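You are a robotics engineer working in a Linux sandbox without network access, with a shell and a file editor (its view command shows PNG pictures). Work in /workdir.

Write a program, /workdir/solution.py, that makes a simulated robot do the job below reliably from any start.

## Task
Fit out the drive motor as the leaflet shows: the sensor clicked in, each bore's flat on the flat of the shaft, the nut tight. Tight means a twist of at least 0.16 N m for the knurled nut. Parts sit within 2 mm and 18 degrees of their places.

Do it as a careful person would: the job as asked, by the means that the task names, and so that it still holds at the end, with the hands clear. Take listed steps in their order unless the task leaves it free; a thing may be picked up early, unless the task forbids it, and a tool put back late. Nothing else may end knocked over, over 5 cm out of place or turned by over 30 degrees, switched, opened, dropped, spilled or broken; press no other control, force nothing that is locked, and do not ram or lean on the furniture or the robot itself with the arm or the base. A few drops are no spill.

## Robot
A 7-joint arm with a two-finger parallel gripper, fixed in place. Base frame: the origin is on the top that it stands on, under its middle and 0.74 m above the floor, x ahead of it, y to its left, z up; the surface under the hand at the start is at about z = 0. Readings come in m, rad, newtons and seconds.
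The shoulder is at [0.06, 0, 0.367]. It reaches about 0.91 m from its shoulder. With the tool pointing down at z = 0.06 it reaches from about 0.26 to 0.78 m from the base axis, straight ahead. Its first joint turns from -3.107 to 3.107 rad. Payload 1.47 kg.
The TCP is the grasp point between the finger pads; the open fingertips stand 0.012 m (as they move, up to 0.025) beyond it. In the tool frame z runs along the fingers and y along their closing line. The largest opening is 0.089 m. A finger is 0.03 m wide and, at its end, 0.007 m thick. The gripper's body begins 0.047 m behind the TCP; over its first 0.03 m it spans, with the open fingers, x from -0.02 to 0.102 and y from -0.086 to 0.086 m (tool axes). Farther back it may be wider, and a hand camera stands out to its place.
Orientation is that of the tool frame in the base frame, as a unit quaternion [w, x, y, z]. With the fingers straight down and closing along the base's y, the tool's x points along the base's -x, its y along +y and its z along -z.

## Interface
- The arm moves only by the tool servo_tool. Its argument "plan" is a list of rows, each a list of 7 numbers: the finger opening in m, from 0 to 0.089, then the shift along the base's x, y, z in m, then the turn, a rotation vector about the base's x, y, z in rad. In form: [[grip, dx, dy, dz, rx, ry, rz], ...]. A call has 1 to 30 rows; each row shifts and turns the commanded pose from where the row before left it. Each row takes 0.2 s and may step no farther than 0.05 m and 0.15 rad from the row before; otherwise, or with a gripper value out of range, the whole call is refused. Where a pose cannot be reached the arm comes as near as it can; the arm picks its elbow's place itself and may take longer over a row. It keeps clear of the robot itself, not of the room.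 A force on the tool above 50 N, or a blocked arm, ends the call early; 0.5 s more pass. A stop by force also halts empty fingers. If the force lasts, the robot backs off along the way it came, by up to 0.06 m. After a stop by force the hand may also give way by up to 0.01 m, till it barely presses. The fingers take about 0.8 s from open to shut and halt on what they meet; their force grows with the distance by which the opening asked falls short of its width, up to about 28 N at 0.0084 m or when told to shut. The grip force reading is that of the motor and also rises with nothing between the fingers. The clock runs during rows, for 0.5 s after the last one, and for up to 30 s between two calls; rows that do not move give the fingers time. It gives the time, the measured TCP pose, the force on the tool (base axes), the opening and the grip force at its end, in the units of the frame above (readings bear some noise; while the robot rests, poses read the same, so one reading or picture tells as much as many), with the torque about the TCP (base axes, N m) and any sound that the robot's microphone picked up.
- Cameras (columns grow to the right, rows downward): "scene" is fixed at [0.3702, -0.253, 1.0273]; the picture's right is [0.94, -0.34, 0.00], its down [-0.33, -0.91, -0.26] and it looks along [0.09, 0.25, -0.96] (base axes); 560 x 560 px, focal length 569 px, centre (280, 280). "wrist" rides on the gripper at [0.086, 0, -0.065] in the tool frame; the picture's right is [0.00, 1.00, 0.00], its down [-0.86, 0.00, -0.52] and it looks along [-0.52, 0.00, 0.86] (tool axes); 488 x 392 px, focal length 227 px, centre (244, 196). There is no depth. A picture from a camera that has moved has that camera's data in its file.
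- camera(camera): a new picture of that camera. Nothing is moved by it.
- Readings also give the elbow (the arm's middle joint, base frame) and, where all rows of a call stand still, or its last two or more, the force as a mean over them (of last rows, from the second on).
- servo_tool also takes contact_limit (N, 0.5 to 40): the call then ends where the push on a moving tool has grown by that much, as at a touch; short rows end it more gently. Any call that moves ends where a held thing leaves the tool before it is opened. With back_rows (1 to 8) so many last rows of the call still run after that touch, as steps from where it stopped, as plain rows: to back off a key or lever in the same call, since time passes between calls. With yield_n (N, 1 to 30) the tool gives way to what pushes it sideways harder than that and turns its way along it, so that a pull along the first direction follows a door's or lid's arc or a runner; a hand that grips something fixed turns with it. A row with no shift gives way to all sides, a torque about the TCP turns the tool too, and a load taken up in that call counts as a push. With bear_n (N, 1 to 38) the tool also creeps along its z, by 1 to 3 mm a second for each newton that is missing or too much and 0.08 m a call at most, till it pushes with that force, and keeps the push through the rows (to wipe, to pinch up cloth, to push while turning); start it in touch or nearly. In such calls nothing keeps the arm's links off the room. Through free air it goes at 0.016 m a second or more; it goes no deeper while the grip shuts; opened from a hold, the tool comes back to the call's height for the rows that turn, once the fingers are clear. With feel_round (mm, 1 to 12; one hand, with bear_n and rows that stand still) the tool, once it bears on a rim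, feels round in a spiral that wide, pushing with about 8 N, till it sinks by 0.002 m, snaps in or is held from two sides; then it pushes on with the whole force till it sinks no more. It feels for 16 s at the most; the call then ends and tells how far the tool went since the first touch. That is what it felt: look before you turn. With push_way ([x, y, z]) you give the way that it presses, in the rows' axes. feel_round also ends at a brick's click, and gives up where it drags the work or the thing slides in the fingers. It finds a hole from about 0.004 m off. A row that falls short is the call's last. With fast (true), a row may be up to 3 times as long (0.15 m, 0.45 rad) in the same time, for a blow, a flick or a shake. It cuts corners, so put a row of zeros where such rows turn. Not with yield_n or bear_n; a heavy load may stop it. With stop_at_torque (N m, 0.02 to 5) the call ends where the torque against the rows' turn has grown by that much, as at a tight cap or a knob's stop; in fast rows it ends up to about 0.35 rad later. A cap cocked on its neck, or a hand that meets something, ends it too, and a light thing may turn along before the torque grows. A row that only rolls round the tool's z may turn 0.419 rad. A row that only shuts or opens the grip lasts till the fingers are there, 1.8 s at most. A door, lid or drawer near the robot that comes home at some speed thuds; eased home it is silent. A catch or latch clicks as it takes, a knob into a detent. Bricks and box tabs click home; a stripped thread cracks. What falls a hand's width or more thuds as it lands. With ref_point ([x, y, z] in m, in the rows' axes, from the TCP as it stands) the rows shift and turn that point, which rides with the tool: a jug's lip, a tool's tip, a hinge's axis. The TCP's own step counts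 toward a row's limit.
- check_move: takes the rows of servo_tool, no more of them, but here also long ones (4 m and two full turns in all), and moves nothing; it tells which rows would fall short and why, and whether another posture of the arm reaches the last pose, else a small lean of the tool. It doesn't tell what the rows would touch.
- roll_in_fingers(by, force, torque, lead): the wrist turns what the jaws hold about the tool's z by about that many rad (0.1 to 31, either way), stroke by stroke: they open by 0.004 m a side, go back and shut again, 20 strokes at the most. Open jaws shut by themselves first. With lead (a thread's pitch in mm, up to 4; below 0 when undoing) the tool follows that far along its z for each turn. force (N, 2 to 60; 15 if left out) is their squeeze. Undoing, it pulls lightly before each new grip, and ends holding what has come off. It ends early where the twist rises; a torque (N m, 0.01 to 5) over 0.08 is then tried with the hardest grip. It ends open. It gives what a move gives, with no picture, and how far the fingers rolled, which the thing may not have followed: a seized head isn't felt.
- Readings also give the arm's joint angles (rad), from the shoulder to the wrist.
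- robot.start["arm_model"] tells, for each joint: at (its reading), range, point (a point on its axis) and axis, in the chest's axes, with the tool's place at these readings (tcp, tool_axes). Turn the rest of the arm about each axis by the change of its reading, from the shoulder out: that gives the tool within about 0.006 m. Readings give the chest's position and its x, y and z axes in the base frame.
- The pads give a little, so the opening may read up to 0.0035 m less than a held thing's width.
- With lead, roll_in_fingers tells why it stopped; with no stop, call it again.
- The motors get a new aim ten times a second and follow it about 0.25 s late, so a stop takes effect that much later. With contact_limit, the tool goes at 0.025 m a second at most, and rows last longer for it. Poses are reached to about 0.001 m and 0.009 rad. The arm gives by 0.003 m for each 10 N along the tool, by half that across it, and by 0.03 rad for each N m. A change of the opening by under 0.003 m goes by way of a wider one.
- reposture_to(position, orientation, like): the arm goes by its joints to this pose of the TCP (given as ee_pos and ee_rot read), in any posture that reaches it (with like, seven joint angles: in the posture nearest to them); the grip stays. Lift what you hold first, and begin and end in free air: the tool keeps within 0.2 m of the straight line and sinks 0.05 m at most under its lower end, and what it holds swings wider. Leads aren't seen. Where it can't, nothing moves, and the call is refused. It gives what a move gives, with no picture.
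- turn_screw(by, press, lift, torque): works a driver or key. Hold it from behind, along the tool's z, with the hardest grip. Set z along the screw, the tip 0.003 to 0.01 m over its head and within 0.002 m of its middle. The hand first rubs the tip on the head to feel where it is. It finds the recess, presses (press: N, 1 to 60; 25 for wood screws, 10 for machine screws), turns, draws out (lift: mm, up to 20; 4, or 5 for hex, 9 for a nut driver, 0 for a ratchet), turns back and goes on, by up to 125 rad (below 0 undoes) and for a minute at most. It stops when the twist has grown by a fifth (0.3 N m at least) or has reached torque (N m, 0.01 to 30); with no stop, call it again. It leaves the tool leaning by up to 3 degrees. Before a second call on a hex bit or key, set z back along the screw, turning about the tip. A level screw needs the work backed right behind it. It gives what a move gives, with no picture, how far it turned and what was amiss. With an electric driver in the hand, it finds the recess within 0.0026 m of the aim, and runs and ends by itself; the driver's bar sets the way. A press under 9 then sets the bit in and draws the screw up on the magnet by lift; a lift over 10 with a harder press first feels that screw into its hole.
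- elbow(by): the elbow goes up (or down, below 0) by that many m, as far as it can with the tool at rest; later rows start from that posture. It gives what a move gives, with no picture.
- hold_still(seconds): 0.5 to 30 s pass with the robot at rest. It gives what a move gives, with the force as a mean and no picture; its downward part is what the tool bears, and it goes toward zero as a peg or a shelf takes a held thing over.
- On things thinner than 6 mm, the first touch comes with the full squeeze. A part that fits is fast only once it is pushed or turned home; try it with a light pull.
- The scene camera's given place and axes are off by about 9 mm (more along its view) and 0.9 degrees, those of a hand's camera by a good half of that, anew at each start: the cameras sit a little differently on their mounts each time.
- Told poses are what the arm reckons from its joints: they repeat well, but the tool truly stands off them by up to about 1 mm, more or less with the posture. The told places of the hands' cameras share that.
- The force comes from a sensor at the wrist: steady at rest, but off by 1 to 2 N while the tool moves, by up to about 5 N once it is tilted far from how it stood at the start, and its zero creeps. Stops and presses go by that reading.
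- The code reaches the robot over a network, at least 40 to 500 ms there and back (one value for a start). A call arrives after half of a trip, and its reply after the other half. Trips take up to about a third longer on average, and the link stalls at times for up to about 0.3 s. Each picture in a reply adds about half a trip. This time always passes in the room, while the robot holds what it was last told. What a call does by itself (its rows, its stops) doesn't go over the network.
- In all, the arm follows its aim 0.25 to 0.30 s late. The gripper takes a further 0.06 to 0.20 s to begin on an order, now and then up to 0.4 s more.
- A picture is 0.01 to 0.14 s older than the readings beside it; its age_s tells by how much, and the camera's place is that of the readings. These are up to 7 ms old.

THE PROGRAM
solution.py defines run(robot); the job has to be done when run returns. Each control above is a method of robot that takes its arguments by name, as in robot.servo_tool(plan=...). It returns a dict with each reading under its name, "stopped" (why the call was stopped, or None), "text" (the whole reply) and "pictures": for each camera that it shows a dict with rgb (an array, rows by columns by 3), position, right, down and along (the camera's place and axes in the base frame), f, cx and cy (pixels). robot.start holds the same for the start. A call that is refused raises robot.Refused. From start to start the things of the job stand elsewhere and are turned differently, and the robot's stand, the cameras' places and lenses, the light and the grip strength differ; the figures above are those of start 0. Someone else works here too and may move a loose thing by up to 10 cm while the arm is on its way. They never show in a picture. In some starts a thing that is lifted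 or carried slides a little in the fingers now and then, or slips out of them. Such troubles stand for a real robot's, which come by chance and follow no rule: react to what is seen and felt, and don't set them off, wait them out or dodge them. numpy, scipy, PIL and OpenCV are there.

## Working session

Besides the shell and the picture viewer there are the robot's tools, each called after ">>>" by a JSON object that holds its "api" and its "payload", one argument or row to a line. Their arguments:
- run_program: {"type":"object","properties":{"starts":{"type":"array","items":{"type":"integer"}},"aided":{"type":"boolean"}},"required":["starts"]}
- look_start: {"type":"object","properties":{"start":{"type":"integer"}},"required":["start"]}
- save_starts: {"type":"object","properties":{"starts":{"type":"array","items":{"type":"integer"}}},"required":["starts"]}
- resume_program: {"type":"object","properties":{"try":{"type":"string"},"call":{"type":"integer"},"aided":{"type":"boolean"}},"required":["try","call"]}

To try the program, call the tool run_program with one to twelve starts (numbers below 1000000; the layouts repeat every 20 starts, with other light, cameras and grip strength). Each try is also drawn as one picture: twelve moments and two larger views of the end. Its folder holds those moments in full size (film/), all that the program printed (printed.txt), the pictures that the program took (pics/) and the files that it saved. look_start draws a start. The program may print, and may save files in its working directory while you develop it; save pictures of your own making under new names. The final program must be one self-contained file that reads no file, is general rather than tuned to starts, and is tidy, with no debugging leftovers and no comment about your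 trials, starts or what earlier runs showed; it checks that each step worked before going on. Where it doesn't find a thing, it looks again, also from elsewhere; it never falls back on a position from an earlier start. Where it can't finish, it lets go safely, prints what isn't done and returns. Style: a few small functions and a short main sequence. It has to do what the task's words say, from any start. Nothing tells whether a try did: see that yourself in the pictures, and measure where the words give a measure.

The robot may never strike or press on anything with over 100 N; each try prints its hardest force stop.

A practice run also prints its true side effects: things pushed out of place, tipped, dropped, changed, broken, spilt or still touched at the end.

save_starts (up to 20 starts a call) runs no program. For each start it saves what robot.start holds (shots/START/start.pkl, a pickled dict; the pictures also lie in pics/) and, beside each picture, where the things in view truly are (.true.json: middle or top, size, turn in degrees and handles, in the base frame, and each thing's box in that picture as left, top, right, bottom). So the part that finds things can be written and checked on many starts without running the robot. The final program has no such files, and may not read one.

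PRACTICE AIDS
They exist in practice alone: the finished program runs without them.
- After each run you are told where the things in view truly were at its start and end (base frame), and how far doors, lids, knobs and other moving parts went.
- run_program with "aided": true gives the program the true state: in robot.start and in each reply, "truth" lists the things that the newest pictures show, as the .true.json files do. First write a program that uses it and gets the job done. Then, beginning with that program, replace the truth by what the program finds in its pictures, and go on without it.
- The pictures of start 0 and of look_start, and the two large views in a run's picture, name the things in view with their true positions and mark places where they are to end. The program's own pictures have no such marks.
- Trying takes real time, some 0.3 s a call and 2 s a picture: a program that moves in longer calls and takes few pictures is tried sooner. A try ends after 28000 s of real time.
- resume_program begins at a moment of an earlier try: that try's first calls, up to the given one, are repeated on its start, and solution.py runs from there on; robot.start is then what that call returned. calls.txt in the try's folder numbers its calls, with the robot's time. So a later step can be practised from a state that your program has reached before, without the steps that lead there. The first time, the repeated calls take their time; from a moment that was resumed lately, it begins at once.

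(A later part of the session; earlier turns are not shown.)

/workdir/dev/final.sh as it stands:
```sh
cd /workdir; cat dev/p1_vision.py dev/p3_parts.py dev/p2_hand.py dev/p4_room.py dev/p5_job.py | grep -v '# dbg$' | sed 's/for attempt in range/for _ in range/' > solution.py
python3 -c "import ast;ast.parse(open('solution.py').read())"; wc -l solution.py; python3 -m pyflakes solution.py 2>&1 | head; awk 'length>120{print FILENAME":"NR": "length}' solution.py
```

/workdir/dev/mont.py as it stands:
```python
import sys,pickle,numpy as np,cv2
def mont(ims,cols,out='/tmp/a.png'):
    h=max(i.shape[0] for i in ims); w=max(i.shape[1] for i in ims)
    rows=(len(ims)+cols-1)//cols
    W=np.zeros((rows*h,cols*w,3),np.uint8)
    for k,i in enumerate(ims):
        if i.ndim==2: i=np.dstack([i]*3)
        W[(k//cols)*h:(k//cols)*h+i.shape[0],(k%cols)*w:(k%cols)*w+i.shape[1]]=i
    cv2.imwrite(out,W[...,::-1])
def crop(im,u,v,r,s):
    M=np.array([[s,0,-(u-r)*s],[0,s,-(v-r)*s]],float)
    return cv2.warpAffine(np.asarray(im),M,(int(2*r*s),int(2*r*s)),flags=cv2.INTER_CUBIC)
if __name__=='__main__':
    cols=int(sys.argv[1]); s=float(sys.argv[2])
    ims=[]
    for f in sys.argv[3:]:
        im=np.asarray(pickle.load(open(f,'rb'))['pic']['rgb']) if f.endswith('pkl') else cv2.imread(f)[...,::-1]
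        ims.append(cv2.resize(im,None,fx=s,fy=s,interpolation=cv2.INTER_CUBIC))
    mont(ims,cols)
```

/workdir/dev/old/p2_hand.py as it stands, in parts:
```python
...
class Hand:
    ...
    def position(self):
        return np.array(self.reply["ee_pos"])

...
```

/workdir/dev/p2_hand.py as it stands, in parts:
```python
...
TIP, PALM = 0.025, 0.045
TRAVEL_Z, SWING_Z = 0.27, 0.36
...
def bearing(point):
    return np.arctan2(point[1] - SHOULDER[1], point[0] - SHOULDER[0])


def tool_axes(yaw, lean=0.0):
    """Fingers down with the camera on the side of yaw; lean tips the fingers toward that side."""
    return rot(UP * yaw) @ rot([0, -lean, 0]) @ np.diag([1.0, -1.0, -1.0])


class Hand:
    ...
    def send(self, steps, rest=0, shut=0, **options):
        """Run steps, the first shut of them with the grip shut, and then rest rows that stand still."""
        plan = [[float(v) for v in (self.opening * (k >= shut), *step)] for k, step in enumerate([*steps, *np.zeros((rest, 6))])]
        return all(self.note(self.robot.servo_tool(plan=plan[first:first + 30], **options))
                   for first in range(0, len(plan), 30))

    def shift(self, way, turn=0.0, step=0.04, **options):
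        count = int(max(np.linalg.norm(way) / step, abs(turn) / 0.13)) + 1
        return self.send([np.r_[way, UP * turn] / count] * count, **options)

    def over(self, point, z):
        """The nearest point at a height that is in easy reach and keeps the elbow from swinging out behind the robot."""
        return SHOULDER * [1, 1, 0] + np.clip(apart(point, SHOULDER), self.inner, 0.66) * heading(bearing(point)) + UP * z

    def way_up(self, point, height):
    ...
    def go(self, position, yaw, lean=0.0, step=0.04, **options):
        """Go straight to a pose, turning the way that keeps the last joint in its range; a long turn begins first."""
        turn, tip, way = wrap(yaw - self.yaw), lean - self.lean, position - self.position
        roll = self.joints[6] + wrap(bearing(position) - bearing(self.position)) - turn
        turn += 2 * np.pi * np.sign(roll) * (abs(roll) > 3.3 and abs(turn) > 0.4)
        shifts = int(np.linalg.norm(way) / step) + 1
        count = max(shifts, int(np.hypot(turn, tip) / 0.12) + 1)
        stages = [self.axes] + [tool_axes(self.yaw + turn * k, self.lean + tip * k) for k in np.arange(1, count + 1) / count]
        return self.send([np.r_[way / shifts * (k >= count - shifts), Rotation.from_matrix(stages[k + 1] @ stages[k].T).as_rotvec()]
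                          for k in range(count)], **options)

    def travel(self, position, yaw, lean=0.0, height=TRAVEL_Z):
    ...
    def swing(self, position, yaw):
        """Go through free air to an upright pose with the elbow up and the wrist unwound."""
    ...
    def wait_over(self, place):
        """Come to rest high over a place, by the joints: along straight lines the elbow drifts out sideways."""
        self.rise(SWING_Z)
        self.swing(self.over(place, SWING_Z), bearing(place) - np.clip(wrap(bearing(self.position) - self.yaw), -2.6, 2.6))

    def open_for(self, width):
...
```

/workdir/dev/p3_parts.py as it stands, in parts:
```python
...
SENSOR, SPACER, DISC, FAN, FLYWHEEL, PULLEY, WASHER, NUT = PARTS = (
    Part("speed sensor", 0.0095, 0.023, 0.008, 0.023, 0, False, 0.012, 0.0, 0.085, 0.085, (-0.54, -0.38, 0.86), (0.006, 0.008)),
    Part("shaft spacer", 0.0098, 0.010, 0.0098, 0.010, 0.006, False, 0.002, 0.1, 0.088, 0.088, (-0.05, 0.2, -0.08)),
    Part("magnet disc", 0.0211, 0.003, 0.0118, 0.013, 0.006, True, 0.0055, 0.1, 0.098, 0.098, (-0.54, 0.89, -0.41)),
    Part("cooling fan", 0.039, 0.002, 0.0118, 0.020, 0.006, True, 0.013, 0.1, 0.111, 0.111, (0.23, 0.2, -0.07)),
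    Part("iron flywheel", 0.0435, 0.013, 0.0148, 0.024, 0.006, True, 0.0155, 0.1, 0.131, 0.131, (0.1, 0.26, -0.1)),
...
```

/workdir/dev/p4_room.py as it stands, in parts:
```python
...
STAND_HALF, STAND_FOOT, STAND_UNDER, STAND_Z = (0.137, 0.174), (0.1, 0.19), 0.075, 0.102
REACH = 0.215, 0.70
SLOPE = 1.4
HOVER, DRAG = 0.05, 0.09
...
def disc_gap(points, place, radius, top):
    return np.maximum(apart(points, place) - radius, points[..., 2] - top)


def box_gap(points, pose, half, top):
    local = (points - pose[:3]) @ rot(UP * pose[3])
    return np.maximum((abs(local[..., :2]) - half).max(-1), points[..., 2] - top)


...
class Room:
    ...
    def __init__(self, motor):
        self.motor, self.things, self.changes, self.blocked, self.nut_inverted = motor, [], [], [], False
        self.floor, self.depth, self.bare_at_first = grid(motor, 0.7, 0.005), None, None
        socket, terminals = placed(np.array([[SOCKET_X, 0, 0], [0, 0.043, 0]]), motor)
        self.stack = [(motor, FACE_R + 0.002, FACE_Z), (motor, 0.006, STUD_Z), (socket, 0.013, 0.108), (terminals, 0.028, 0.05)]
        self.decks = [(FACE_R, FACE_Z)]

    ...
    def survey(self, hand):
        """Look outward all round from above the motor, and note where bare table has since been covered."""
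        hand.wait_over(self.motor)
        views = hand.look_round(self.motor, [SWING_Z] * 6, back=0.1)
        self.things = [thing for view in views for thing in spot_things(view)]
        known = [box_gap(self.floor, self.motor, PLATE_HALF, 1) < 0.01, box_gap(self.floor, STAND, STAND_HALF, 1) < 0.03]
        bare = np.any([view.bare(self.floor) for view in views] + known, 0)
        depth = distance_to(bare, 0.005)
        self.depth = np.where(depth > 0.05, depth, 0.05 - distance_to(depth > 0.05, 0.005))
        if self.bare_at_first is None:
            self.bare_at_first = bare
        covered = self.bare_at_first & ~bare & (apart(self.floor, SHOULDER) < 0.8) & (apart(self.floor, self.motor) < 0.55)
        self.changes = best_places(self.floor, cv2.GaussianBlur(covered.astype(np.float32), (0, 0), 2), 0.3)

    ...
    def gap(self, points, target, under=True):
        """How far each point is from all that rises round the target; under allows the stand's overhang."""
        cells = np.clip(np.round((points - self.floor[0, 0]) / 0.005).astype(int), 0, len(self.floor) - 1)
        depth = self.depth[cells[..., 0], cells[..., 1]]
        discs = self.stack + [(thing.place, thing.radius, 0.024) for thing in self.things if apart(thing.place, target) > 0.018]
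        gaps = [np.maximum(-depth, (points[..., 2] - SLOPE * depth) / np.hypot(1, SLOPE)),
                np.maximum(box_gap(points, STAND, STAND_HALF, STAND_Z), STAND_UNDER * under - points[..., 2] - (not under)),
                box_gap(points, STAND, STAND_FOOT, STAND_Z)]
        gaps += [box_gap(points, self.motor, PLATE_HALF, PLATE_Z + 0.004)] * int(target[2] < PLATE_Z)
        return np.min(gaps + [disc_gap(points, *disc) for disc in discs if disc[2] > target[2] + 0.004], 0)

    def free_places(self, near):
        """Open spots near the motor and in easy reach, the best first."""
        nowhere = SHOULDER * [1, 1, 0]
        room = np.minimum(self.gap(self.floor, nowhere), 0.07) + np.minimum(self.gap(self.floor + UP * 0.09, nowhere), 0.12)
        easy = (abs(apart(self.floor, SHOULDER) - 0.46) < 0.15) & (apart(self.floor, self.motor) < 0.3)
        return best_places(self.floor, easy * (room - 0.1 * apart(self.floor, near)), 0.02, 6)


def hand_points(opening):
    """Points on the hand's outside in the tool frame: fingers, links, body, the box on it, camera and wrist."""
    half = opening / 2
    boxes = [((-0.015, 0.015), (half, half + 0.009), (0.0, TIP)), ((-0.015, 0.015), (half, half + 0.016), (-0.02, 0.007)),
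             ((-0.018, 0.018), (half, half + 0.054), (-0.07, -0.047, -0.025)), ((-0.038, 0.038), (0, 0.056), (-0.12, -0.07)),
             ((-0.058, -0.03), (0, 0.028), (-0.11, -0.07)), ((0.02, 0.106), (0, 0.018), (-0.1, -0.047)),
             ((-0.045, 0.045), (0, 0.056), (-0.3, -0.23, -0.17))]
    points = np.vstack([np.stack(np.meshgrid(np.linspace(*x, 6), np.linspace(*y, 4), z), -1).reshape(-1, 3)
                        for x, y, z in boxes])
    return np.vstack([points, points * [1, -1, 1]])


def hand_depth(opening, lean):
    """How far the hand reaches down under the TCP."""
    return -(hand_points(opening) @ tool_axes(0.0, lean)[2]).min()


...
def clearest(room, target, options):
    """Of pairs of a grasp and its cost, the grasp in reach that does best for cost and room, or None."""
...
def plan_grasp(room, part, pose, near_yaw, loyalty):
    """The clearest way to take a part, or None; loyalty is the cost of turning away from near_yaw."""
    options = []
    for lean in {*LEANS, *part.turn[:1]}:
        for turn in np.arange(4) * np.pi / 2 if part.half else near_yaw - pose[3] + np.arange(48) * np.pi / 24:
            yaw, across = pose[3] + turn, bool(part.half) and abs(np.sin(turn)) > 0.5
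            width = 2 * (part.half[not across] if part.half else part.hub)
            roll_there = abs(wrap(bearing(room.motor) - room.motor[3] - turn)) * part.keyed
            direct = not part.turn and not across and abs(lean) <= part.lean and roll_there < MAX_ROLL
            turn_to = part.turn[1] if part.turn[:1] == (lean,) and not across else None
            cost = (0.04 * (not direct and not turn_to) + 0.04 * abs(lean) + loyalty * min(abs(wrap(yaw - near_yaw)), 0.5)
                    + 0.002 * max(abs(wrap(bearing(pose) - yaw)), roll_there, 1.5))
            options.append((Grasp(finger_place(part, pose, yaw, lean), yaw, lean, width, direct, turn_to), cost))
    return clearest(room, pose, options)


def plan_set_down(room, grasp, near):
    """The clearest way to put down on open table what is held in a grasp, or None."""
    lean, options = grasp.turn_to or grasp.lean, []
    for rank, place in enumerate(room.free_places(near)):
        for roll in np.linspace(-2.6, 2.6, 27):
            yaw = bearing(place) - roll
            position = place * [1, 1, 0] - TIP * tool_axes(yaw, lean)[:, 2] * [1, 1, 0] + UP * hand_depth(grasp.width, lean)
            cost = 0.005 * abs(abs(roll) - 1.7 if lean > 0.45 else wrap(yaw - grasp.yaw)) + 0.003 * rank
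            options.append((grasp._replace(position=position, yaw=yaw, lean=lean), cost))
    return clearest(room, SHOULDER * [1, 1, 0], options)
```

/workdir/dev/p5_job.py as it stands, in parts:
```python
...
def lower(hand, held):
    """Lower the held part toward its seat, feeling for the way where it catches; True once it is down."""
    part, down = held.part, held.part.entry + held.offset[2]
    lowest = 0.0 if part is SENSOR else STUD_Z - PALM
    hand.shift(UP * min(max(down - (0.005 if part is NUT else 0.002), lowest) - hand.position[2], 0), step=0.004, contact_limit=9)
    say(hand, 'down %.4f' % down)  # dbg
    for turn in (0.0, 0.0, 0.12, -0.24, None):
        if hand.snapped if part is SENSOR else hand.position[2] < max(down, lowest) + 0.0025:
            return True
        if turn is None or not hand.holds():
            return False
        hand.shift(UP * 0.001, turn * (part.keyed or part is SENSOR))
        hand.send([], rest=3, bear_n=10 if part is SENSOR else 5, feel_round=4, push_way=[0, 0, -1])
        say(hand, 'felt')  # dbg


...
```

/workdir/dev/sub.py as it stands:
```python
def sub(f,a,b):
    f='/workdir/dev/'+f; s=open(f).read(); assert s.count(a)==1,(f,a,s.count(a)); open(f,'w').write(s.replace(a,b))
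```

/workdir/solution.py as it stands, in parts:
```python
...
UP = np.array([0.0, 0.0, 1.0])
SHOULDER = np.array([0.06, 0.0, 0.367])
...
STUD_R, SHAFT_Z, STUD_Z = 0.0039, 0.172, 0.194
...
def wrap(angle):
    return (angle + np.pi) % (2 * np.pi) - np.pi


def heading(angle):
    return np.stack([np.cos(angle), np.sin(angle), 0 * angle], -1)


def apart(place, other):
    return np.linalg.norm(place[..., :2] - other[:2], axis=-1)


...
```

```bash
cd /workdir; cp -r dev/p?_*.py /tmp/; python3 - <<'E'
import sys; sys.path.insert(0,'/workdir/dev')
from sub import sub
sub('p3_parts.py','''(-0.54, -0.38, 0.86), (0.006, 0.008)),''','''(-0.54, -0.38, 0.86),
         half=(0.006, 0.008)),''')
sub('p2_hand.py','''        plan = [[float(v) for v in (self.opening * (k >= shut), *step)] for k, step in enumerate([*steps, *np.zeros((rest, 6))])]
''','''        steps = [*steps, *np.zeros((rest, 6))]
        plan = [np.r_[self.opening * (k >= shut), step].tolist() for k, step in enumerate(steps)]
''')
sub('p2_hand.py','''        """The nearest point at a height that is in easy reach and keeps the elbow from swinging out behind the robot."""
        return SHOULDER * [1, 1, 0] + np.clip(apart(point, SHOULDER), self.inner, 0.66) * heading(bearing(point)) + UP * z
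''','''        """The nearest point at a height that is in easy reach and keeps the elbow from swinging out behind."""
        reach = np.clip(apart(point, SHOULDER), self.inner, 0.66)
        return np.r_[SHOULDER[:2], z] + reach * heading(bearing(point))
''')
sub('p2_hand.py','''        stages = [self.axes] + [tool_axes(self.yaw + turn * k, self.lean + tip * k) for k in np.arange(1, count + 1) / count]
        return self.send([np.r_[way / shifts * (k >= count - shifts), Rotation.from_matrix(stages[k + 1] @ stages[k].T).as_rotvec()]
                          for k in range(count)], **options)
''','''        stages = [tool_axes(self.yaw + turn * k, self.lean + tip * k) for k in np.arange(1, count + 1) / count]
        turns = [Rotation.from_matrix(new @ old.T).as_rotvec() for old, new in zip([self.axes] + stages, stages)]
        return self.send([np.r_[way / shifts * (k >= count - shifts), turns[k]] for k in range(count)], **options)
''')
sub('p2_hand.py','''        self.swing(self.over(place, SWING_Z), bearing(place) - np.clip(wrap(bearing(self.position) - self.yaw), -2.6, 2.6))
''','''        roll = np.clip(wrap(bearing(self.position) - self.yaw), -2.6, 2.6)
        self.swing(self.over(place, SWING_Z), bearing(place) - roll)
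''')
sub('p4_room.py','''(motor, 0.006, STUD_Z), (socket, 0.013''','''(motor, 0.006, STUD_Z),
                      (socket, 0.013''')
sub('p4_room.py','''PLATE_HALF, 1) < 0.01, box_gap(''','''PLATE_HALF, 1) < 0.01,
                 box_gap(''')
sub('p4_room.py','''        covered = self.bare_at_first & ~bare & (apart(self.floor, SHOULDER) < 0.8) & (apart(self.floor, self.motor) < 0.55)
''','''        near = (apart(self.floor, SHOULDER) < 0.8) & (apart(self.floor, self.motor) < 0.55)
        covered = self.bare_at_first & ~bare & near
''')
sub('p4_room.py','''        discs = self.stack + [(thing.place, thing.radius, 0.024) for thing in self.things if apart(thing.place, target) > 0.018]
''','''        loose = [(thing.place, thing.radius, 0.024) for thing in self.things if apart(thing.place, target) > 0.018]
        overhead = STAND_UNDER - points[..., 2] if under else -1.0
''')
sub('p4_room.py','''STAND_Z), STAND_UNDER * under - points[..., 2] - (not under)),''','''STAND_Z), overhead),''')
sub('p4_room.py','''        return np.min(gaps + [disc_gap(points, *disc) for disc in discs if disc[2] > target[2] + 0.004], 0)
''','''        gaps += [disc_gap(points, *disc) for disc in self.stack + loose if disc[2] > target[2] + 0.004]
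        return np.min(gaps, 0)
''')
sub('p4_room.py','''        nowhere = SHOULDER * [1, 1, 0]
        room = np.minimum(self.gap(self.floor, nowhere), 0.07) + np.minimum(self.gap(self.floor + UP * 0.09, nowhere), 0.12)
''','''        room = sum(np.minimum(self.gap(self.floor + UP * z, NO_TARGET), most) for z, most in ((0, 0.07), (0.09, 0.12)))
''')
sub('p4_room.py','return clearest(room, SHOULDER * [1, 1, 0], options)','return clearest(room, NO_TARGET, options)')
sub('p4_room.py','REACH = 0.215, 0.70\n','NO_TARGET = SHOULDER * [1, 1, 0]\nREACH = 0.215, 0.70\n')
sub('p4_room.py','''    boxes = [((-0.015, 0.015), (half, half + 0.009), (0.0, TIP)), ((-0.015, 0.015), (half, half + 0.016), (-0.02, 0.007)),
             ((-0.018, 0.018), (half, half + 0.054), (-0.07, -0.047, -0.025)), ((-0.038, 0.038), (0, 0.056), (-0.12, -0.07)),
             ((-0.058, -0.03), (0, 0.028), (-0.11, -0.07)), ((0.02, 0.106), (0, 0.018), (-0.1, -0.047)),
''','''    boxes = [((-0.015, 0.015), (half, half + 0.009), (0.0, TIP)),
             ((-0.015, 0.015), (half, half + 0.016), (-0.02, 0.007)),
             ((-0.018, 0.018), (half, half + 0.054), (-0.07, -0.047, -0.025)),
             ((-0.038, 0.038), (0, 0.056), (-0.12, -0.07)),
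             ((-0.058, -0.03), (0, 0.028), (-0.11, -0.07)),
             ((0.02, 0.106), (0, 0.018), (-0.1, -0.047)),
''')
sub('p4_room.py','''0.04 * abs(lean) + loyalty * min(abs(wrap(yaw - near_yaw)), 0.5)
''','''0.04 * abs(lean)
                    + loyalty * min(abs(wrap(yaw - near_yaw)), 0.5)
''')
sub('p4_room.py','''            position = place * [1, 1, 0] - TIP * tool_axes(yaw, lean)[:, 2] * [1, 1, 0] + UP * hand_depth(grasp.width, lean)
''','''            position = np.r_[place[:2] - TIP * tool_axes(yaw, lean)[:2, 2], hand_depth(grasp.width, lean)]
''')
sub('p5_job.py','''    hand.shift(UP * min(max(down - (0.005 if part is NUT else 0.002), lowest) - hand.position[2], 0), step=0.004, contact_limit=9)
''','''    aim = max(down - (0.005 if part is NUT else 0.002), lowest)
    hand.shift(UP * min(aim - hand.position[2], 0), step=0.004, contact_limit=9)
''')
E
sh dev/final.sh; md5sum solution.py
```

```text
1004 solution.py
python3.13: No module named pyflakes
df553e769992e9d076563efe5fd4b09c  solution.py
```

>>> {"api": "run_program", "payload": {
  "starts": [200,201,202,203,204,205,206,207,208,209]
}}

```text
start 200: the program ran to its end; ended at 508 s after 192 calls; force stops 0; side effects: none; picture: runs/042_start200/film.png
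truly, at the start (base frame, m): shaft spacer middle [0.337, 0.231, 0.005], turned 177.0 degrees; magnet disc middle [0.706, -0.255, 0.007], turned 103.0 degrees; cooling fan middle [0.677, -0.149, 0.01], turned 131.0 degrees; iron flywheel middle [0.252, -0.055, 0.012], turned -4.0 degrees; belt pulley middle [0.391, -0.033, 0.01], turned 117.0 degrees; thrust washer middle [0.615, -0.29, 0.014], turned -45.0 degrees; speed sensor middle [0.529, -0.218, 0.012], turned 37.0 degrees; knurled nut middle [0.513, 0.026, 0.007], turned -84.0 degrees
truly, at the end (base frame, m): iron flywheel middle [0.495, -0.099, 0.143], turned -45.0 degrees; belt pulley middle [0.495, -0.099, 0.165], turned -45.0 degrees; knurled nut middle [0.495, -0.099, 0.187], turned -145.0 degrees; motor leaflet middle [0.767, 0.076, 0.133], turned -50.0 degrees
All parts are on and the nut is tight.

start 201: the program ran to its end; ended at 543 s after 236 calls; force stops 0; side effects: none; picture: runs/042_start201/film.png
truly, at the start (base frame, m): shaft spacer middle [0.316, 0.187, 0.005], turned -177.0 degrees; magnet disc middle [0.714, -0.26, 0.007], turned -168.0 degrees; cooling fan middle [0.379, -0.229, 0.01], turned 64.0 degrees; iron flywheel middle [0.333, 0.076, 0.012], turned 16.0 degrees; belt pulley middle [0.588, -0.124, 0.01], turned -98.0 degrees; thrust washer middle [0.58, -0.255, 0.014], turned -45.0 degrees; speed sensor middle [0.548, 0.029, 0.012], turned 37.0 degrees; knurled nut middle [0.653, -0.045, 0.007], turned -41.0 degrees
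truly, at the end (base frame, m): cooling fan middle [0.46, -0.063, 0.121], turned -45.0 degrees; iron flywheel middle [0.46, -0.064, 0.143], turned -43.0 degrees; belt pulley middle [0.46, -0.064, 0.165], turned -43.0 degrees; speed sensor middle [0.482, -0.086, 0.097], turned -44.0 degrees; knurled nut middle [0.46, -0.064, 0.187], turned -45.0 degrees; motor leaflet middle [0.621, 0.209, 0.133], turned -45.0 degrees
All parts are on and the nut is tight.

start 202: the program ran to its end; ended at 491 s after 214 calls; force stops 0; side effects: none; picture: runs/042_start202/film.png
truly, at the start (base frame, m): shaft spacer middle [0.342, -0.328, 0.005], turned -87.0 degrees; magnet disc middle [0.47, -0.074, 0.007], turned 10.0 degrees; cooling fan middle [0.689, -0.369, 0.01], turned 12.0 degrees; iron flywheel middle [0.27, -0.254, 0.012], turned 20.0 degrees; belt pulley middle [0.258, -0.103, 0.01], turned -17.0 degrees; thrust washer middle [0.509, -0.325, 0.014], turned -45.0 degrees; speed sensor middle [0.362, -0.288, 0.012], turned -151.0 degrees; knurled nut middle [0.211, -0.002, 0.007], turned -31.0 degrees; motor leaflet middle [0.537, 0.069, 0.133], turned -43.0 degrees
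truly, at the end (base frame, m): iron flywheel middle [0.389, -0.135, 0.143], turned -48.0 degrees; belt pulley middle [0.389, -0.135, 0.165], turned -46.0 degrees; knurled nut middle [0.389, -0.134, 0.187], turned -49.0 degrees; motor leaflet middle [0.537, 0.069, 0.133], turned -43.0 degrees
All parts are on and the nut is tight.

start 203: the program ran to its end; ended at 479 s after 211 calls; force stops 0; side effects: none; picture: runs/042_start203/film.png
truly, at the start (base frame, m): shaft spacer middle [0.195, -0.103, 0.005], turned -77.0 degrees; magnet disc middle [0.392, -0.575, 0.007], turned 106.0 degrees; cooling fan middle [0.42, -0.268, 0.01], turned -172.0 degrees; iron flywheel middle [0.145, -0.317, 0.012], turned -103.0 degrees; belt pulley middle [0.388, -0.104, 0.01], turned 124.0 degrees; thrust washer middle [0.23, -0.54, 0.014], turned -90.0 degrees; speed sensor middle [0.309, -0.186, 0.012], turned -60.0 degrees; knurled nut middle [0.212, -0.204, 0.007], turned -69.0 degrees; motor leaflet middle [0.606, -0.402, 0.133], turned -91.0 degrees
truly, at the end (base frame, m): cooling fan middle [0.28, -0.32, 0.121], turned -88.0 degrees; iron flywheel middle [0.28, -0.319, 0.143], turned -88.0 degrees; belt pulley middle [0.28, -0.32, 0.165], turned -90.0 degrees; knurled nut middle [0.28, -0.32, 0.187], turned -4.0 degrees; motor leaflet middle [0.606, -0.402, 0.133], turned -91.0 degrees
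All parts are on and the nut is tight.

start 204: the program ran to its end; ended at 547 s after 217 calls; force stops 0; side effects: none; picture: runs/042_start204/film.png
truly, at the start (base frame, m): shaft spacer middle [0.595, -0.111, 0.005], turned -158.0 degrees; magnet disc middle [0.587, 0.025, 0.007], turned -48.0 degrees; cooling fan middle [0.657, -0.157, 0.01], turned -139.0 degrees; iron flywheel middle [0.23, 0.01, 0.012], turned -24.0 degrees; belt pulley middle [0.255, 0.216, 0.01], turned 160.0 degrees; thrust washer middle [0.58, -0.255, 0.014], turned -45.0 degrees; speed sensor middle [0.575, -0.032, 0.012], turned -58.0 degrees; knurled nut middle [0.384, 0.038, 0.007], turned -90.0 degrees; motor leaflet middle [0.643, 0.205, 0.133], turned -42.0 degrees
truly, at the end (base frame, m): cooling fan middle [0.46, -0.064, 0.121], turned -44.0 degrees; iron flywheel middle [0.459, -0.063, 0.143], turned -44.0 degrees; belt pulley middle [0.46, -0.064, 0.165], turned -45.0 degrees; thrust washer middle [0.46, -0.063, 0.177], turned 84.0 degrees; speed sensor middle [0.482, -0.086, 0.097], turned -45.0 degrees; knurled nut middle [0.46, -0.064, 0.187], turned -100.0 degrees; motor leaflet middle [0.643, 0.205, 0.133], turned -42.0 degrees
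All parts are on and the nut is tight.

start 205: the program ran to its end; ended at 578 s after 236 calls; force stops 0; side effects: none; picture: runs/042_start205/film.png
truly, at the start (base frame, m): shaft spacer middle [0.113, 0.477, 0.005], turned -30.0 degrees; magnet disc middle [0.487, 0.128, 0.007], turned -144.0 degrees; cooling fan middle [0.495, 0.422, 0.01], turned -172.0 degrees; iron flywheel middle [0.154, 0.286, 0.012], turned 24.0 degrees; belt pulley middle [0.255, 0.423, 0.01], turned 74.0 degrees; thrust washer middle [0.64, 0.23, 0.014], turned 0.0 degrees; speed sensor middle [0.522, 0.266, 0.012], turned -102.0 degrees; knurled nut middle [0.404, 0.133, 0.007], turned 101.0 degrees; motor leaflet middle [0.377, 0.597, 0.133], turned 3.0 degrees
truly, at the end (base frame, m): iron flywheel middle [0.42, 0.28, 0.143], turned 2.0 degrees; belt pulley middle [0.42, 0.28, 0.165], turned 0.0 degrees; knurled nut middle [0.42, 0.28, 0.187], turned 117.0 degrees; motor leaflet middle [0.377, 0.597, 0.133], turned 3.0 degrees
All parts are on and the nut is tight.

start 206: the program ran to its end; ended at 498 s after 191 calls; force stops 0; side effects: none; picture: runs/042_start206/film.png
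truly, at the start (base frame, m): shaft spacer middle [0.427, 0.08, 0.005], turned -110.0 degrees; magnet disc middle [0.522, -0.363, 0.007], turned -147.0 degrees; cooling fan middle [0.628, -0.209, 0.01], turned -3.0 degrees; iron flywheel middle [0.304, -0.239, 0.012], turned -7.0 degrees; belt pulley middle [0.244, 0.147, 0.01], turned -56.0 degrees; thrust washer middle [0.58, -0.325, 0.014], turned -45.0 degrees; speed sensor middle [0.479, -0.273, 0.012], turned -13.0 degrees; knurled nut middle [0.471, 0.057, 0.007], turned 39.0 degrees; motor leaflet middle [0.585, 0.144, 0.133], turned -41.0 degrees
truly, at the end (base frame, m): cooling fan middle [0.46, -0.134, 0.121], turned -46.0 degrees; iron flywheel middle [0.459, -0.134, 0.143], turned -43.0 degrees; belt pulley middle [0.46, -0.134, 0.165], turned -45.0 degrees; knurled nut middle [0.46, -0.134, 0.187], turned 110.0 degrees; motor leaflet middle [0.585, 0.144, 0.133], turned -41.0 degrees
All parts are on and the nut is tight.

start 207: the program ran to its end; ended at 521 s after 218 calls; force stops 0; side effects: none; picture: runs/042_start207/film.png
truly, at the start (base frame, m): shaft spacer middle [0.27, 0.331, 0.005], turned -105.0 degrees; magnet disc middle [0.618, 0.291, 0.007], turned -99.0 degrees; cooling fan middle [0.406, 0.469, 0.01], turned 175.0 degrees; iron flywheel middle [0.291, 0.065, 0.012], turned 77.0 degrees; belt pulley middle [0.442, 0.179, 0.01], turned 103.0 degrees; thrust washer middle [0.573, 0.403, 0.014], turned 45.0 degrees; speed sensor middle [0.342, 0.402, 0.012], turned 48.0 degrees; knurled nut middle [0.21, 0.231, 0.007], turned 25.0 degrees
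truly, at the end (base frame, m): iron flywheel middle [0.381, 0.283, 0.143], turned 43.0 degrees; belt pulley middle [0.381, 0.283, 0.165], turned 43.0 degrees; knurled nut middle [0.382, 0.283, 0.187], turned 24.0 degrees; motor leaflet middle [0.154, 0.505, 0.133], turned 46.0 degrees
All parts are on and the nut is tight.

start 208: the program ran to its end; ended at 475 s after 206 calls; force stops 0; side effects: none; picture: runs/042_start208/film.png
truly, at the start (base frame, m): shaft spacer middle [0.538, 0.098, 0.005], turned 35.0 degrees; magnet disc middle [0.656, -0.373, 0.007], turned -8.0 degrees; cooling fan middle [0.741, -0.139, 0.01], turned 108.0 degrees; iron flywheel middle [0.352, 0.23, 0.012], turned 166.0 degrees; belt pulley middle [0.367, -0.127, 0.01], turned -155.0 degrees; thrust washer middle [0.615, -0.29, 0.014], turned -45.0 degrees; speed sensor middle [0.39, 0.007, 0.012], turned 70.0 degrees; knurled nut middle [0.317, 0.027, 0.007], turned -25.0 degrees; motor leaflet middle [0.647, 0.196, 0.133], turned -43.0 degrees
truly, at the end (base frame, m): cooling fan middle [0.495, -0.099, 0.121], turned -45.0 degrees; iron flywheel middle [0.495, -0.099, 0.143], turned -51.0 degrees; belt pulley middle [0.495, -0.099, 0.165], turned -44.0 degrees; speed sensor middle [0.517, -0.121, 0.097], turned -45.0 degrees; knurled nut middle [0.495, -0.099, 0.187], turned -45.0 degrees; motor leaflet middle [0.647, 0.196, 0.133], turned -43.0 degrees
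All parts are on and the nut is tight.

start 209: the program ran to its end; ended at 630 s after 307 calls; force stops 0; side effects: none; picture: runs/042_start209/film.png
truly, at the start (base frame, m): shaft spacer middle [0.254, -0.091, 0.005], turned 27.0 degrees; magnet disc middle [0.497, -0.16, 0.007], turned 153.0 degrees; cooling fan middle [0.718, -0.283, 0.01], turned -179.0 degrees; iron flywheel middle [0.42, 0.13, 0.012], turned 136.0 degrees; belt pulley middle [0.274, 0.02, 0.01], turned -154.0 degrees; thrust washer middle [0.544, -0.219, 0.014], turned -45.0 degrees; speed sensor middle [0.326, 0.079, 0.012], turned 121.0 degrees; knurled nut middle [0.319, -0.066, 0.007], turned -160.0 degrees; motor leaflet middle [0.581, 0.274, 0.133], turned -43.0 degrees
truly, at the end (base frame, m): cooling fan middle [0.425, -0.028, 0.121], turned -45.0 degrees; iron flywheel middle [0.425, -0.028, 0.143], turned -45.0 degrees; belt pulley middle [0.424, -0.028, 0.165], turned -41.0 degrees; knurled nut middle [0.424, -0.028, 0.187], turned -17.0 degrees; motor leaflet middle [0.581, 0.274, 0.133], turned -43.0 degrees
All parts are on and the nut is tight.
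```

```bash
cd /workdir; ls runs/042_start209 runs/042_start209/film; ls runs/042_start209/pics | wc -l; ls runs/042_start209/pics | tail -4; cut -d' ' -f4- runs/042_start209/calls.txt | sort | uniq -c; cat runs/042_start209/printed.txt | head
```

```text
runs/042_start209:
calls.txt
film
film.png
pics
printed.txt
solution.py

runs/042_start209/film:
00_0s.png
01_24s.png
02_47s.png
03_82s.png
04_106s.png
05_136s.png
06_172s.png
07_213s.png
08_275s.png
09_360s.png
10_448s.png
11_630s.png
134
338_wrist.json
338_wrist.png
350_wrist.json
350_wrist.png
     65 camera
     14 reposture_to
      3 roll_in_fingers
    225 servo_tool
All parts are on and the nut is tight.
```

```bash
cd /workdir; cat > dev/ends.py <<'E'
import sys,glob,cv2,numpy as np
sys.path.insert(0,'/workdir/dev')
from mont import mont
ims=[]
for run in sys.argv[1:]:
    im=cv2.imread(sorted(glob.glob(run+'/film/*.png'))[-1])[...,::-1].copy()
    im=cv2.resize(im,(400,400),interpolation=cv2.INTER_AREA)
    cv2.putText(im,run.split('start')[-1],(5,22),0,0.8,(255,0,0),2); ims.append(im)
mont(ims,4 if len(ims)!=10 else 5)
E
python3 dev/ends.py runs/042_*; for r in runs/042_*; do echo $r $(ls $r/pics/*.png | wc -l) $(grep -c reposture $r/calls.txt) $(grep -c roll_in $r/calls.txt); done
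```

```text
runs/042_start200 47 10 3
runs/042_start201 55 12 3
runs/042_start202 48 11 3
runs/042_start203 47 11 3
runs/042_start204 48 11 3
runs/042_start205 56 12 3
runs/042_start206 47 10 3
runs/042_start207 54 11 3
runs/042_start208 48 10 3
runs/042_start209 67 14 3
```

View /tmp/a.png

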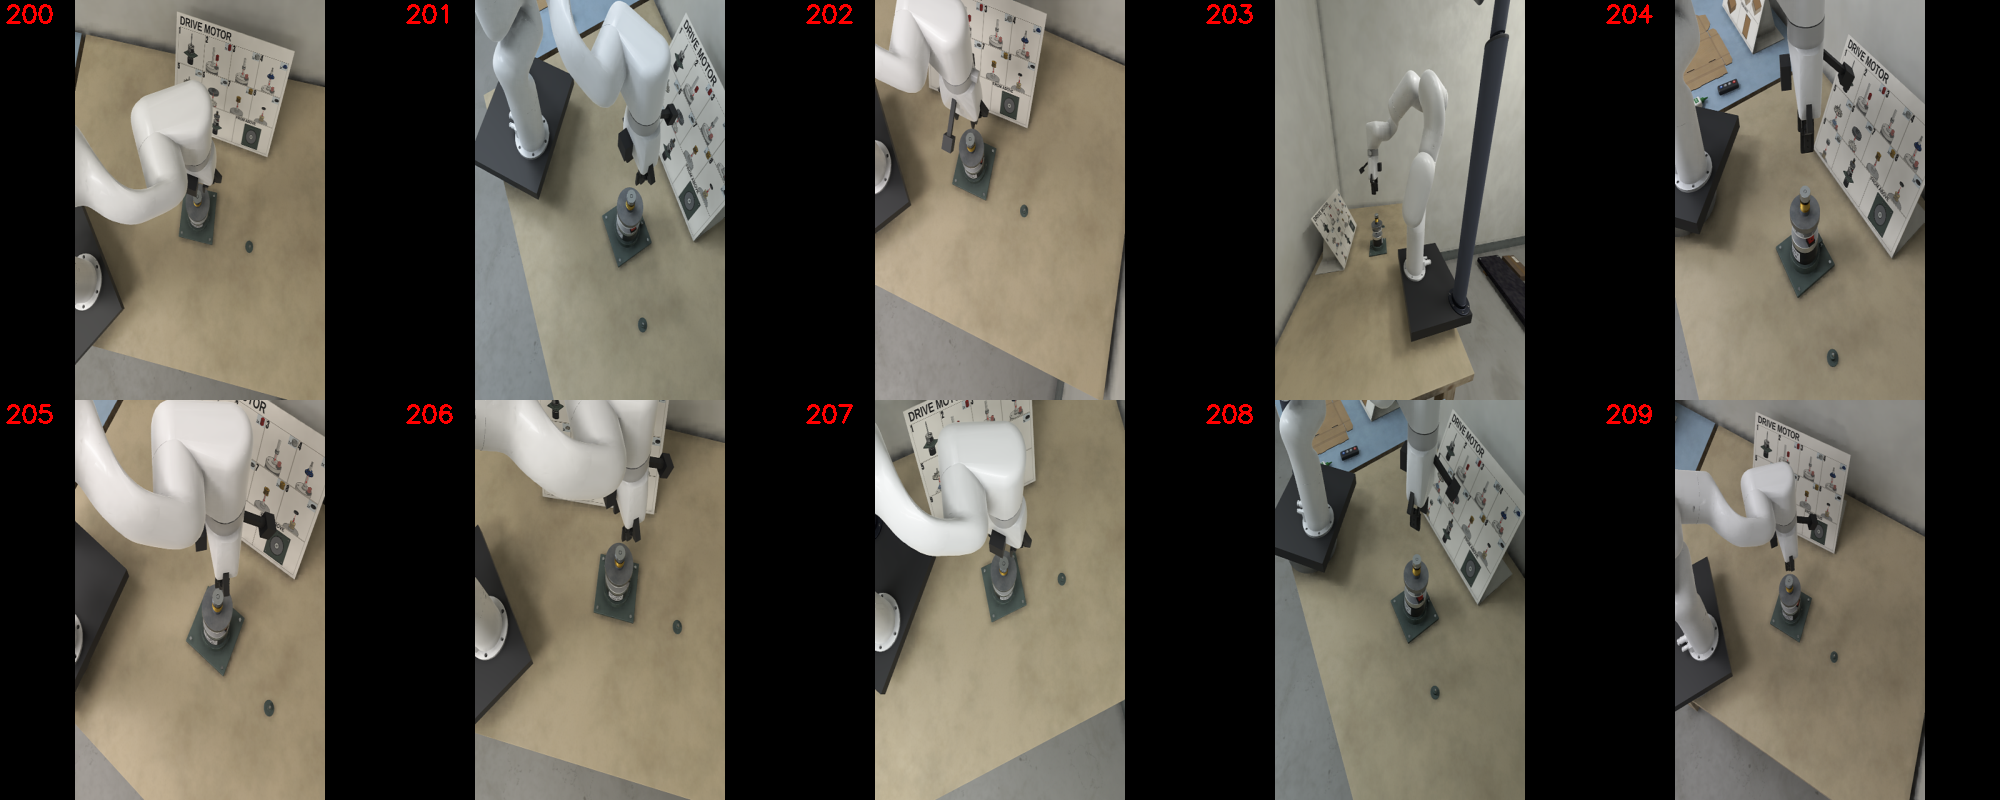

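>>> {"api": "run_program", "payload": {
  "starts": [210,211,212,213,214,215,216,217,218,219]
}}

```text
start 210: the program ran to its end; ended at 446 s after 193 calls; force stops 0; side effects: none; picture: runs/043_start210/film.png
truly, at the start (base frame, m): shaft spacer middle [0.435, -0.029, 0.005], turned -6.0 degrees; magnet disc middle [0.67, -0.314, 0.007], turned -112.0 degrees; cooling fan middle [0.514, -0.481, 0.01], turned 77.0 degrees; iron flywheel middle [0.28, -0.02, 0.012], turned -35.0 degrees; belt pulley middle [0.403, 0.033, 0.01], turned -53.0 degrees; thrust washer middle [0.58, -0.396, 0.014], turned -45.0 degrees; speed sensor middle [0.564, -0.304, 0.012], turned 99.0 degrees; knurled nut middle [0.284, -0.148, 0.007], turned -103.0 degrees; motor leaflet middle [0.618, 0.065, 0.133], turned -50.0 degrees
truly, at the end (base frame, m): cooling fan middle [0.46, -0.205, 0.121], turned -46.0 degrees; iron flywheel middle [0.459, -0.205, 0.143], turned -44.0 degrees; belt pulley middle [0.46, -0.205, 0.165], turned -45.0 degrees; knurled nut middle [0.46, -0.205, 0.187], turned -97.0 degrees; motor leaflet middle [0.618, 0.065, 0.133], turned -50.0 degrees
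All parts are on and the nut is tight.

start 211: the program ran to its end; ended at 484 s after 261 calls; force stops 0; side effects: none; picture: runs/043_start211/film.png
truly, at the start (base frame, m): shaft spacer middle [0.321, 0.445, 0.005], turned -150.0 degrees; magnet disc middle [0.305, 0.653, 0.007], turned 120.0 degrees; cooling fan middle [0.384, 0.372, 0.01], turned 117.0 degrees; iron flywheel middle [0.16, 0.272, 0.012], turned 75.0 degrees; thrust washer middle [0.361, 0.615, 0.014], turned 45.0 degrees; speed sensor middle [0.255, 0.445, 0.012], turned 81.0 degrees; motor leaflet middle [-0.05, 0.703, 0.133], turned 38.0 degrees
truly, at the end (base frame, m): magnet disc middle [0.17, 0.495, 0.105], turned 46.0 degrees; cooling fan middle [0.226, 0.434, 0.025], turned 91.0 degrees; iron flywheel middle [0.16, 0.272, 0.012], turned 75.0 degrees; belt pulley middle [0.025, 0.395, 0.01], turned 19.0 degrees; thrust washer middle [0.361, 0.615, 0.014], turned 45.0 degrees; speed sensor middle [0.192, 0.517, 0.097], turned 45.0 degrees; knurled nut middle [0.023, 0.516, 0.007], turned -178.0 degrees
Not fitted: cooling fan, iron flywheel, belt pulley, thrust washer, knurled nut

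start 212: the program ran to its end; ended at 486 s after 191 calls; force stops 0; side effects: none; picture: runs/043_start212/film.png
truly, at the start (base frame, m): shaft spacer middle [0.373, 0.188, 0.005], turned 146.0 degrees; magnet disc middle [0.67, -0.351, 0.007], turned 120.0 degrees; cooling fan middle [0.699, -0.157, 0.01], turned -65.0 degrees; iron flywheel middle [0.299, 0.258, 0.012], turned 15.0 degrees; belt pulley middle [0.332, 0.114, 0.01], turned -109.0 degrees; thrust washer middle [0.58, -0.255, 0.014], turned -45.0 degrees; speed sensor middle [0.378, -0.216, 0.012], turned 119.0 degrees; knurled nut middle [0.636, -0.081, 0.007], turned 60.0 degrees; motor leaflet middle [0.685, 0.145, 0.133], turned -40.0 degrees
truly, at the end (base frame, m): iron flywheel middle [0.46, -0.064, 0.143], turned -40.0 degrees; belt pulley middle [0.46, -0.064, 0.165], turned -44.0 degrees; knurled nut middle [0.46, -0.064, 0.187], turned 59.0 degrees; motor leaflet middle [0.685, 0.145, 0.133], turned -40.0 degrees
All parts are on and the nut is tight.

start 213: the program ran to its end; ended at 490 s after 193 calls; force stops 0; side effects: none; picture: runs/043_start213/film.png
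truly, at the start (base frame, m): shaft spacer middle [0.634, -0.148, 0.005], turned -24.0 degrees; magnet disc middle [0.701, -0.308, 0.007], turned 148.0 degrees; cooling fan middle [0.714, -0.115, 0.01], turned -131.0 degrees; iron flywheel middle [0.407, 0.04, 0.012], turned 140.0 degrees; belt pulley middle [0.346, -0.171, 0.01], turned 79.0 degrees; thrust washer middle [0.615, -0.29, 0.014], turned -45.0 degrees; speed sensor middle [0.527, -0.262, 0.012], turned -173.0 degrees; knurled nut middle [0.311, 0.086, 0.007], turned -96.0 degrees
truly, at the end (base frame, m): iron flywheel middle [0.495, -0.099, 0.143], turned -45.0 degrees; belt pulley middle [0.495, -0.099, 0.165], turned -46.0 degrees; knurled nut middle [0.495, -0.099, 0.187], turned -128.0 degrees; motor leaflet middle [0.767, 0.088, 0.133], turned -49.0 degrees
All parts are on and the nut is tight.

start 214: the program ran to its end; ended at 573 s after 227 calls; force stops 0; side effects: none; picture: runs/043_start214/film.png
truly, at the start (base frame, m): shaft spacer middle [0.231, 0.662, 0.005], turned -130.0 degrees; magnet disc middle [0.299, 0.169, 0.007], turned 85.0 degrees; cooling fan middle [0.111, 0.349, 0.01], turned -98.0 degrees; iron flywheel middle [0.388, 0.677, 0.012], turned -17.0 degrees; belt pulley middle [0.389, 0.278, 0.01], turned 95.0 degrees; thrust washer middle [0.23, 0.16, 0.014], turned -90.0 degrees; speed sensor middle [0.424, 0.456, 0.012], turned 52.0 degrees; knurled nut middle [0.331, 0.521, 0.007], turned 105.0 degrees
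truly, at the end (base frame, m): iron flywheel middle [0.28, 0.38, 0.143], turned -91.0 degrees; belt pulley middle [0.28, 0.38, 0.165], turned -88.0 degrees; knurled nut middle [0.28, 0.38, 0.187], turned 111.0 degrees; motor leaflet middle [0.605, 0.355, 0.133], turned -90.0 degrees
All parts are on and the nut is tight.

start 215: the program ran to its end; ended at 530 s after 211 calls; force stops 0; side effects: none; picture: runs/043_start215/film.png
truly, at the start (base frame, m): shaft spacer middle [0.365, 0.154, 0.005], turned -141.0 degrees; magnet disc middle [0.494, -0.357, 0.007], turned 146.0 degrees; cooling fan middle [0.684, -0.177, 0.01], turned -114.0 degrees; iron flywheel middle [0.3, -0.189, 0.012], turned -1.0 degrees; belt pulley middle [0.315, 0.008, 0.01], turned 169.0 degrees; thrust washer middle [0.544, -0.29, 0.014], turned -45.0 degrees; speed sensor middle [0.436, 0.069, 0.012], turned -110.0 degrees; knurled nut middle [0.505, 0.001, 0.007], turned 118.0 degrees; motor leaflet middle [0.656, 0.143, 0.133], turned -44.0 degrees
truly, at the end (base frame, m): iron flywheel middle [0.424, -0.099, 0.143], turned -44.0 degrees; belt pulley middle [0.424, -0.099, 0.165], turned -45.0 degrees; knurled nut middle [0.424, -0.099, 0.187], turned 87.0 degrees; motor leaflet middle [0.656, 0.143, 0.133], turned -44.0 degrees
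All parts are on and the nut is tight.

start 216: the program ran to its end; ended at 454 s after 197 calls; force stops 0; side effects: none; picture: runs/043_start216/film.png
truly, at the start (base frame, m): shaft spacer middle [0.21, 0.199, 0.005], turned -166.0 degrees; magnet disc middle [0.462, -0.175, 0.007], turned -39.0 degrees; cooling fan middle [0.556, 0.021, 0.01], turned 170.0 degrees; iron flywheel middle [0.336, 0.168, 0.012], turned 89.0 degrees; belt pulley middle [0.48, 0.133, 0.01], turned 2.0 degrees; thrust washer middle [0.544, -0.219, 0.014], turned -45.0 degrees; speed sensor middle [0.436, -0.315, 0.012], turned 32.0 degrees; knurled nut middle [0.312, 0.022, 0.007], turned 57.0 degrees; motor leaflet middle [0.644, 0.185, 0.133], turned -46.0 degrees
truly, at the end (base frame, m): iron flywheel middle [0.425, -0.028, 0.143], turned -45.0 degrees; belt pulley middle [0.425, -0.028, 0.165], turned -46.0 degrees; knurled nut middle [0.424, -0.028, 0.187], turned 124.0 degrees; motor leaflet middle [0.644, 0.185, 0.133], turned -46.0 degrees
All parts are on and the nut is tight.

start 217: the program ran to its end; ended at 546 s after 251 calls; force stops 0; side effects: none; picture: runs/043_start217/film.png
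truly, at the start (base frame, m): shaft spacer middle [0.293, -0.194, 0.005], turned 60.0 degrees; magnet disc middle [0.492, -0.314, 0.007], turned 0.0 degrees; cooling fan middle [0.598, -0.43, 0.01], turned 56.0 degrees; iron flywheel middle [0.398, 0.026, 0.012], turned 42.0 degrees; belt pulley middle [0.406, -0.363, 0.01], turned -130.0 degrees; thrust washer middle [0.544, -0.361, 0.014], turned -45.0 degrees; speed sensor middle [0.635, -0.291, 0.012], turned -168.0 degrees; knurled nut middle [0.322, -0.128, 0.007], turned 119.0 degrees
truly, at the end (base frame, m): cooling fan middle [0.424, -0.17, 0.121], turned -46.0 degrees; iron flywheel middle [0.424, -0.169, 0.143], turned -44.0 degrees; belt pulley middle [0.424, -0.169, 0.165], turned -44.0 degrees; speed sensor middle [0.446, -0.192, 0.097], turned 134.0 degrees; knurled nut middle [0.424, -0.17, 0.187], turned 159.0 degrees; motor leaflet middle [0.662, 0.019, 0.133], turned -48.0 degrees
All parts are on and the nut is tight.

start 218: the program ran to its end; ended at 555 s after 212 calls; force stops 0; side effects: none; picture: runs/043_start218/film.png
truly, at the start (base frame, m): shaft spacer middle [0.604, -0.154, 0.005], turned -85.0 degrees; magnet disc middle [0.548, 0.01, 0.007], turned 82.0 degrees; cooling fan middle [0.73, -0.173, 0.01], turned 122.0 degrees; iron flywheel middle [0.251, 0.073, 0.012], turned 29.0 degrees; belt pulley middle [0.309, 0.19, 0.01], turned 9.0 degrees; thrust washer middle [0.544, -0.29, 0.014], turned -45.0 degrees; speed sensor middle [0.375, 0.004, 0.012], turned 170.0 degrees; knurled nut middle [0.292, -0.019, 0.007], turned 150.0 degrees
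truly, at the end (base frame, m): iron flywheel middle [0.425, -0.099, 0.143], turned -46.0 degrees; belt pulley middle [0.425, -0.099, 0.165], turned -46.0 degrees; knurled nut middle [0.424, -0.099, 0.187], turned 138.0 degrees; motor leaflet middle [0.598, 0.194, 0.133], turned -46.0 degrees
All parts are on and the nut is tight.

start 219: the program ran to its end; ended at 453 s after 197 calls; force stops 0; side effects: none; picture: runs/043_start219/film.png
truly, at the start (base frame, m): shaft spacer middle [0.386, 0.038, 0.005], turned 111.0 degrees; magnet disc middle [0.689, -0.323, 0.007], turned -99.0 degrees; cooling fan middle [0.608, -0.09, 0.01], turned -144.0 degrees; iron flywheel middle [0.26, 0.018, 0.012], turned -55.0 degrees; belt pulley middle [0.317, 0.102, 0.01], turned -158.0 degrees; thrust washer middle [0.58, -0.255, 0.014], turned -45.0 degrees; speed sensor middle [0.58, -0.199, 0.012], turned 62.0 degrees; knurled nut middle [0.329, -0.162, 0.007], turned 70.0 degrees; motor leaflet middle [0.727, 0.077, 0.133], turned -48.0 degrees
truly, at the end (base frame, m): cooling fan middle [0.46, -0.064, 0.121], turned -44.0 degrees; iron flywheel middle [0.459, -0.063, 0.143], turned -47.0 degrees; belt pulley middle [0.46, -0.064, 0.165], turned -46.0 degrees; speed sensor middle [0.482, -0.086, 0.097], turned 134.0 degrees; knurled nut middle [0.46, -0.064, 0.187], turned 104.0 degrees; motor leaflet middle [0.727, 0.077, 0.133], turned -48.0 degrees
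All parts are on and the nut is tight.
```

```bash
cd /workdir; ls runs/043_start211/pics/*.png | xargs -n1 basename | sed 's/_wrist.png//' | tr '\n' ' '; grep -n reposture runs/043_start211/calls.txt | tr '\n' ';'; python3 - <<'E'
import sys,glob,cv2
sys.path.insert(0,'/workdir/dev')
from mont import mont
fs=sorted(glob.glob('runs/043_start211/pics/*wrist.png'))
k=[i for i,f in enumerate(fs)]
ims=[]
for f in fs[23:43]:
    im=cv2.resize(cv2.imread(f)[...,::-1],None,fx=0.75,fy=0.75,interpolation=cv2.INTER_AREA).copy(); cv2.putText(im,f[-13:-10],(5,22),0,0.8,(255,0,0),2); ims.append(im)
mont(ims,5)
E
```

```text
000_scene.png 000 002_scene.png 003 005 008 010 013 015 020 023 025 028 030 033 040 045 066 072 077 082 097 102 105 113 120 124 128 135 142 146 151 158 162 166 173 178 180 182 184 186 189 194 199 201 203 206 211 216 218 220 222 228 233 235 237 239 244 246 248 250 252 254 259 263 265 267 269 275 279 283 286 288 290 294 296 299 301 4:4 4.9 s reposture_to;15:15 26.5 s reposture_to;29:29 47.6 s reposture_to;49:49 88.0 s reposture_to;74:74 135.5 s reposture_to;93:93 166.2 s reposture_to;112:112 197.7 s reposture_to;140:140 241.4 s reposture_to;146:146 251.4 s reposture_to;165:165 290.7 s reposture_to;180:180 324.4 s reposture_to;195:195 360.5 s reposture_to;205:205 380.8 s reposture_to;223:223 408.7 s reposture_to;242:242 446.6 s reposture_to;252:252 466.6 s reposture_to;
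```

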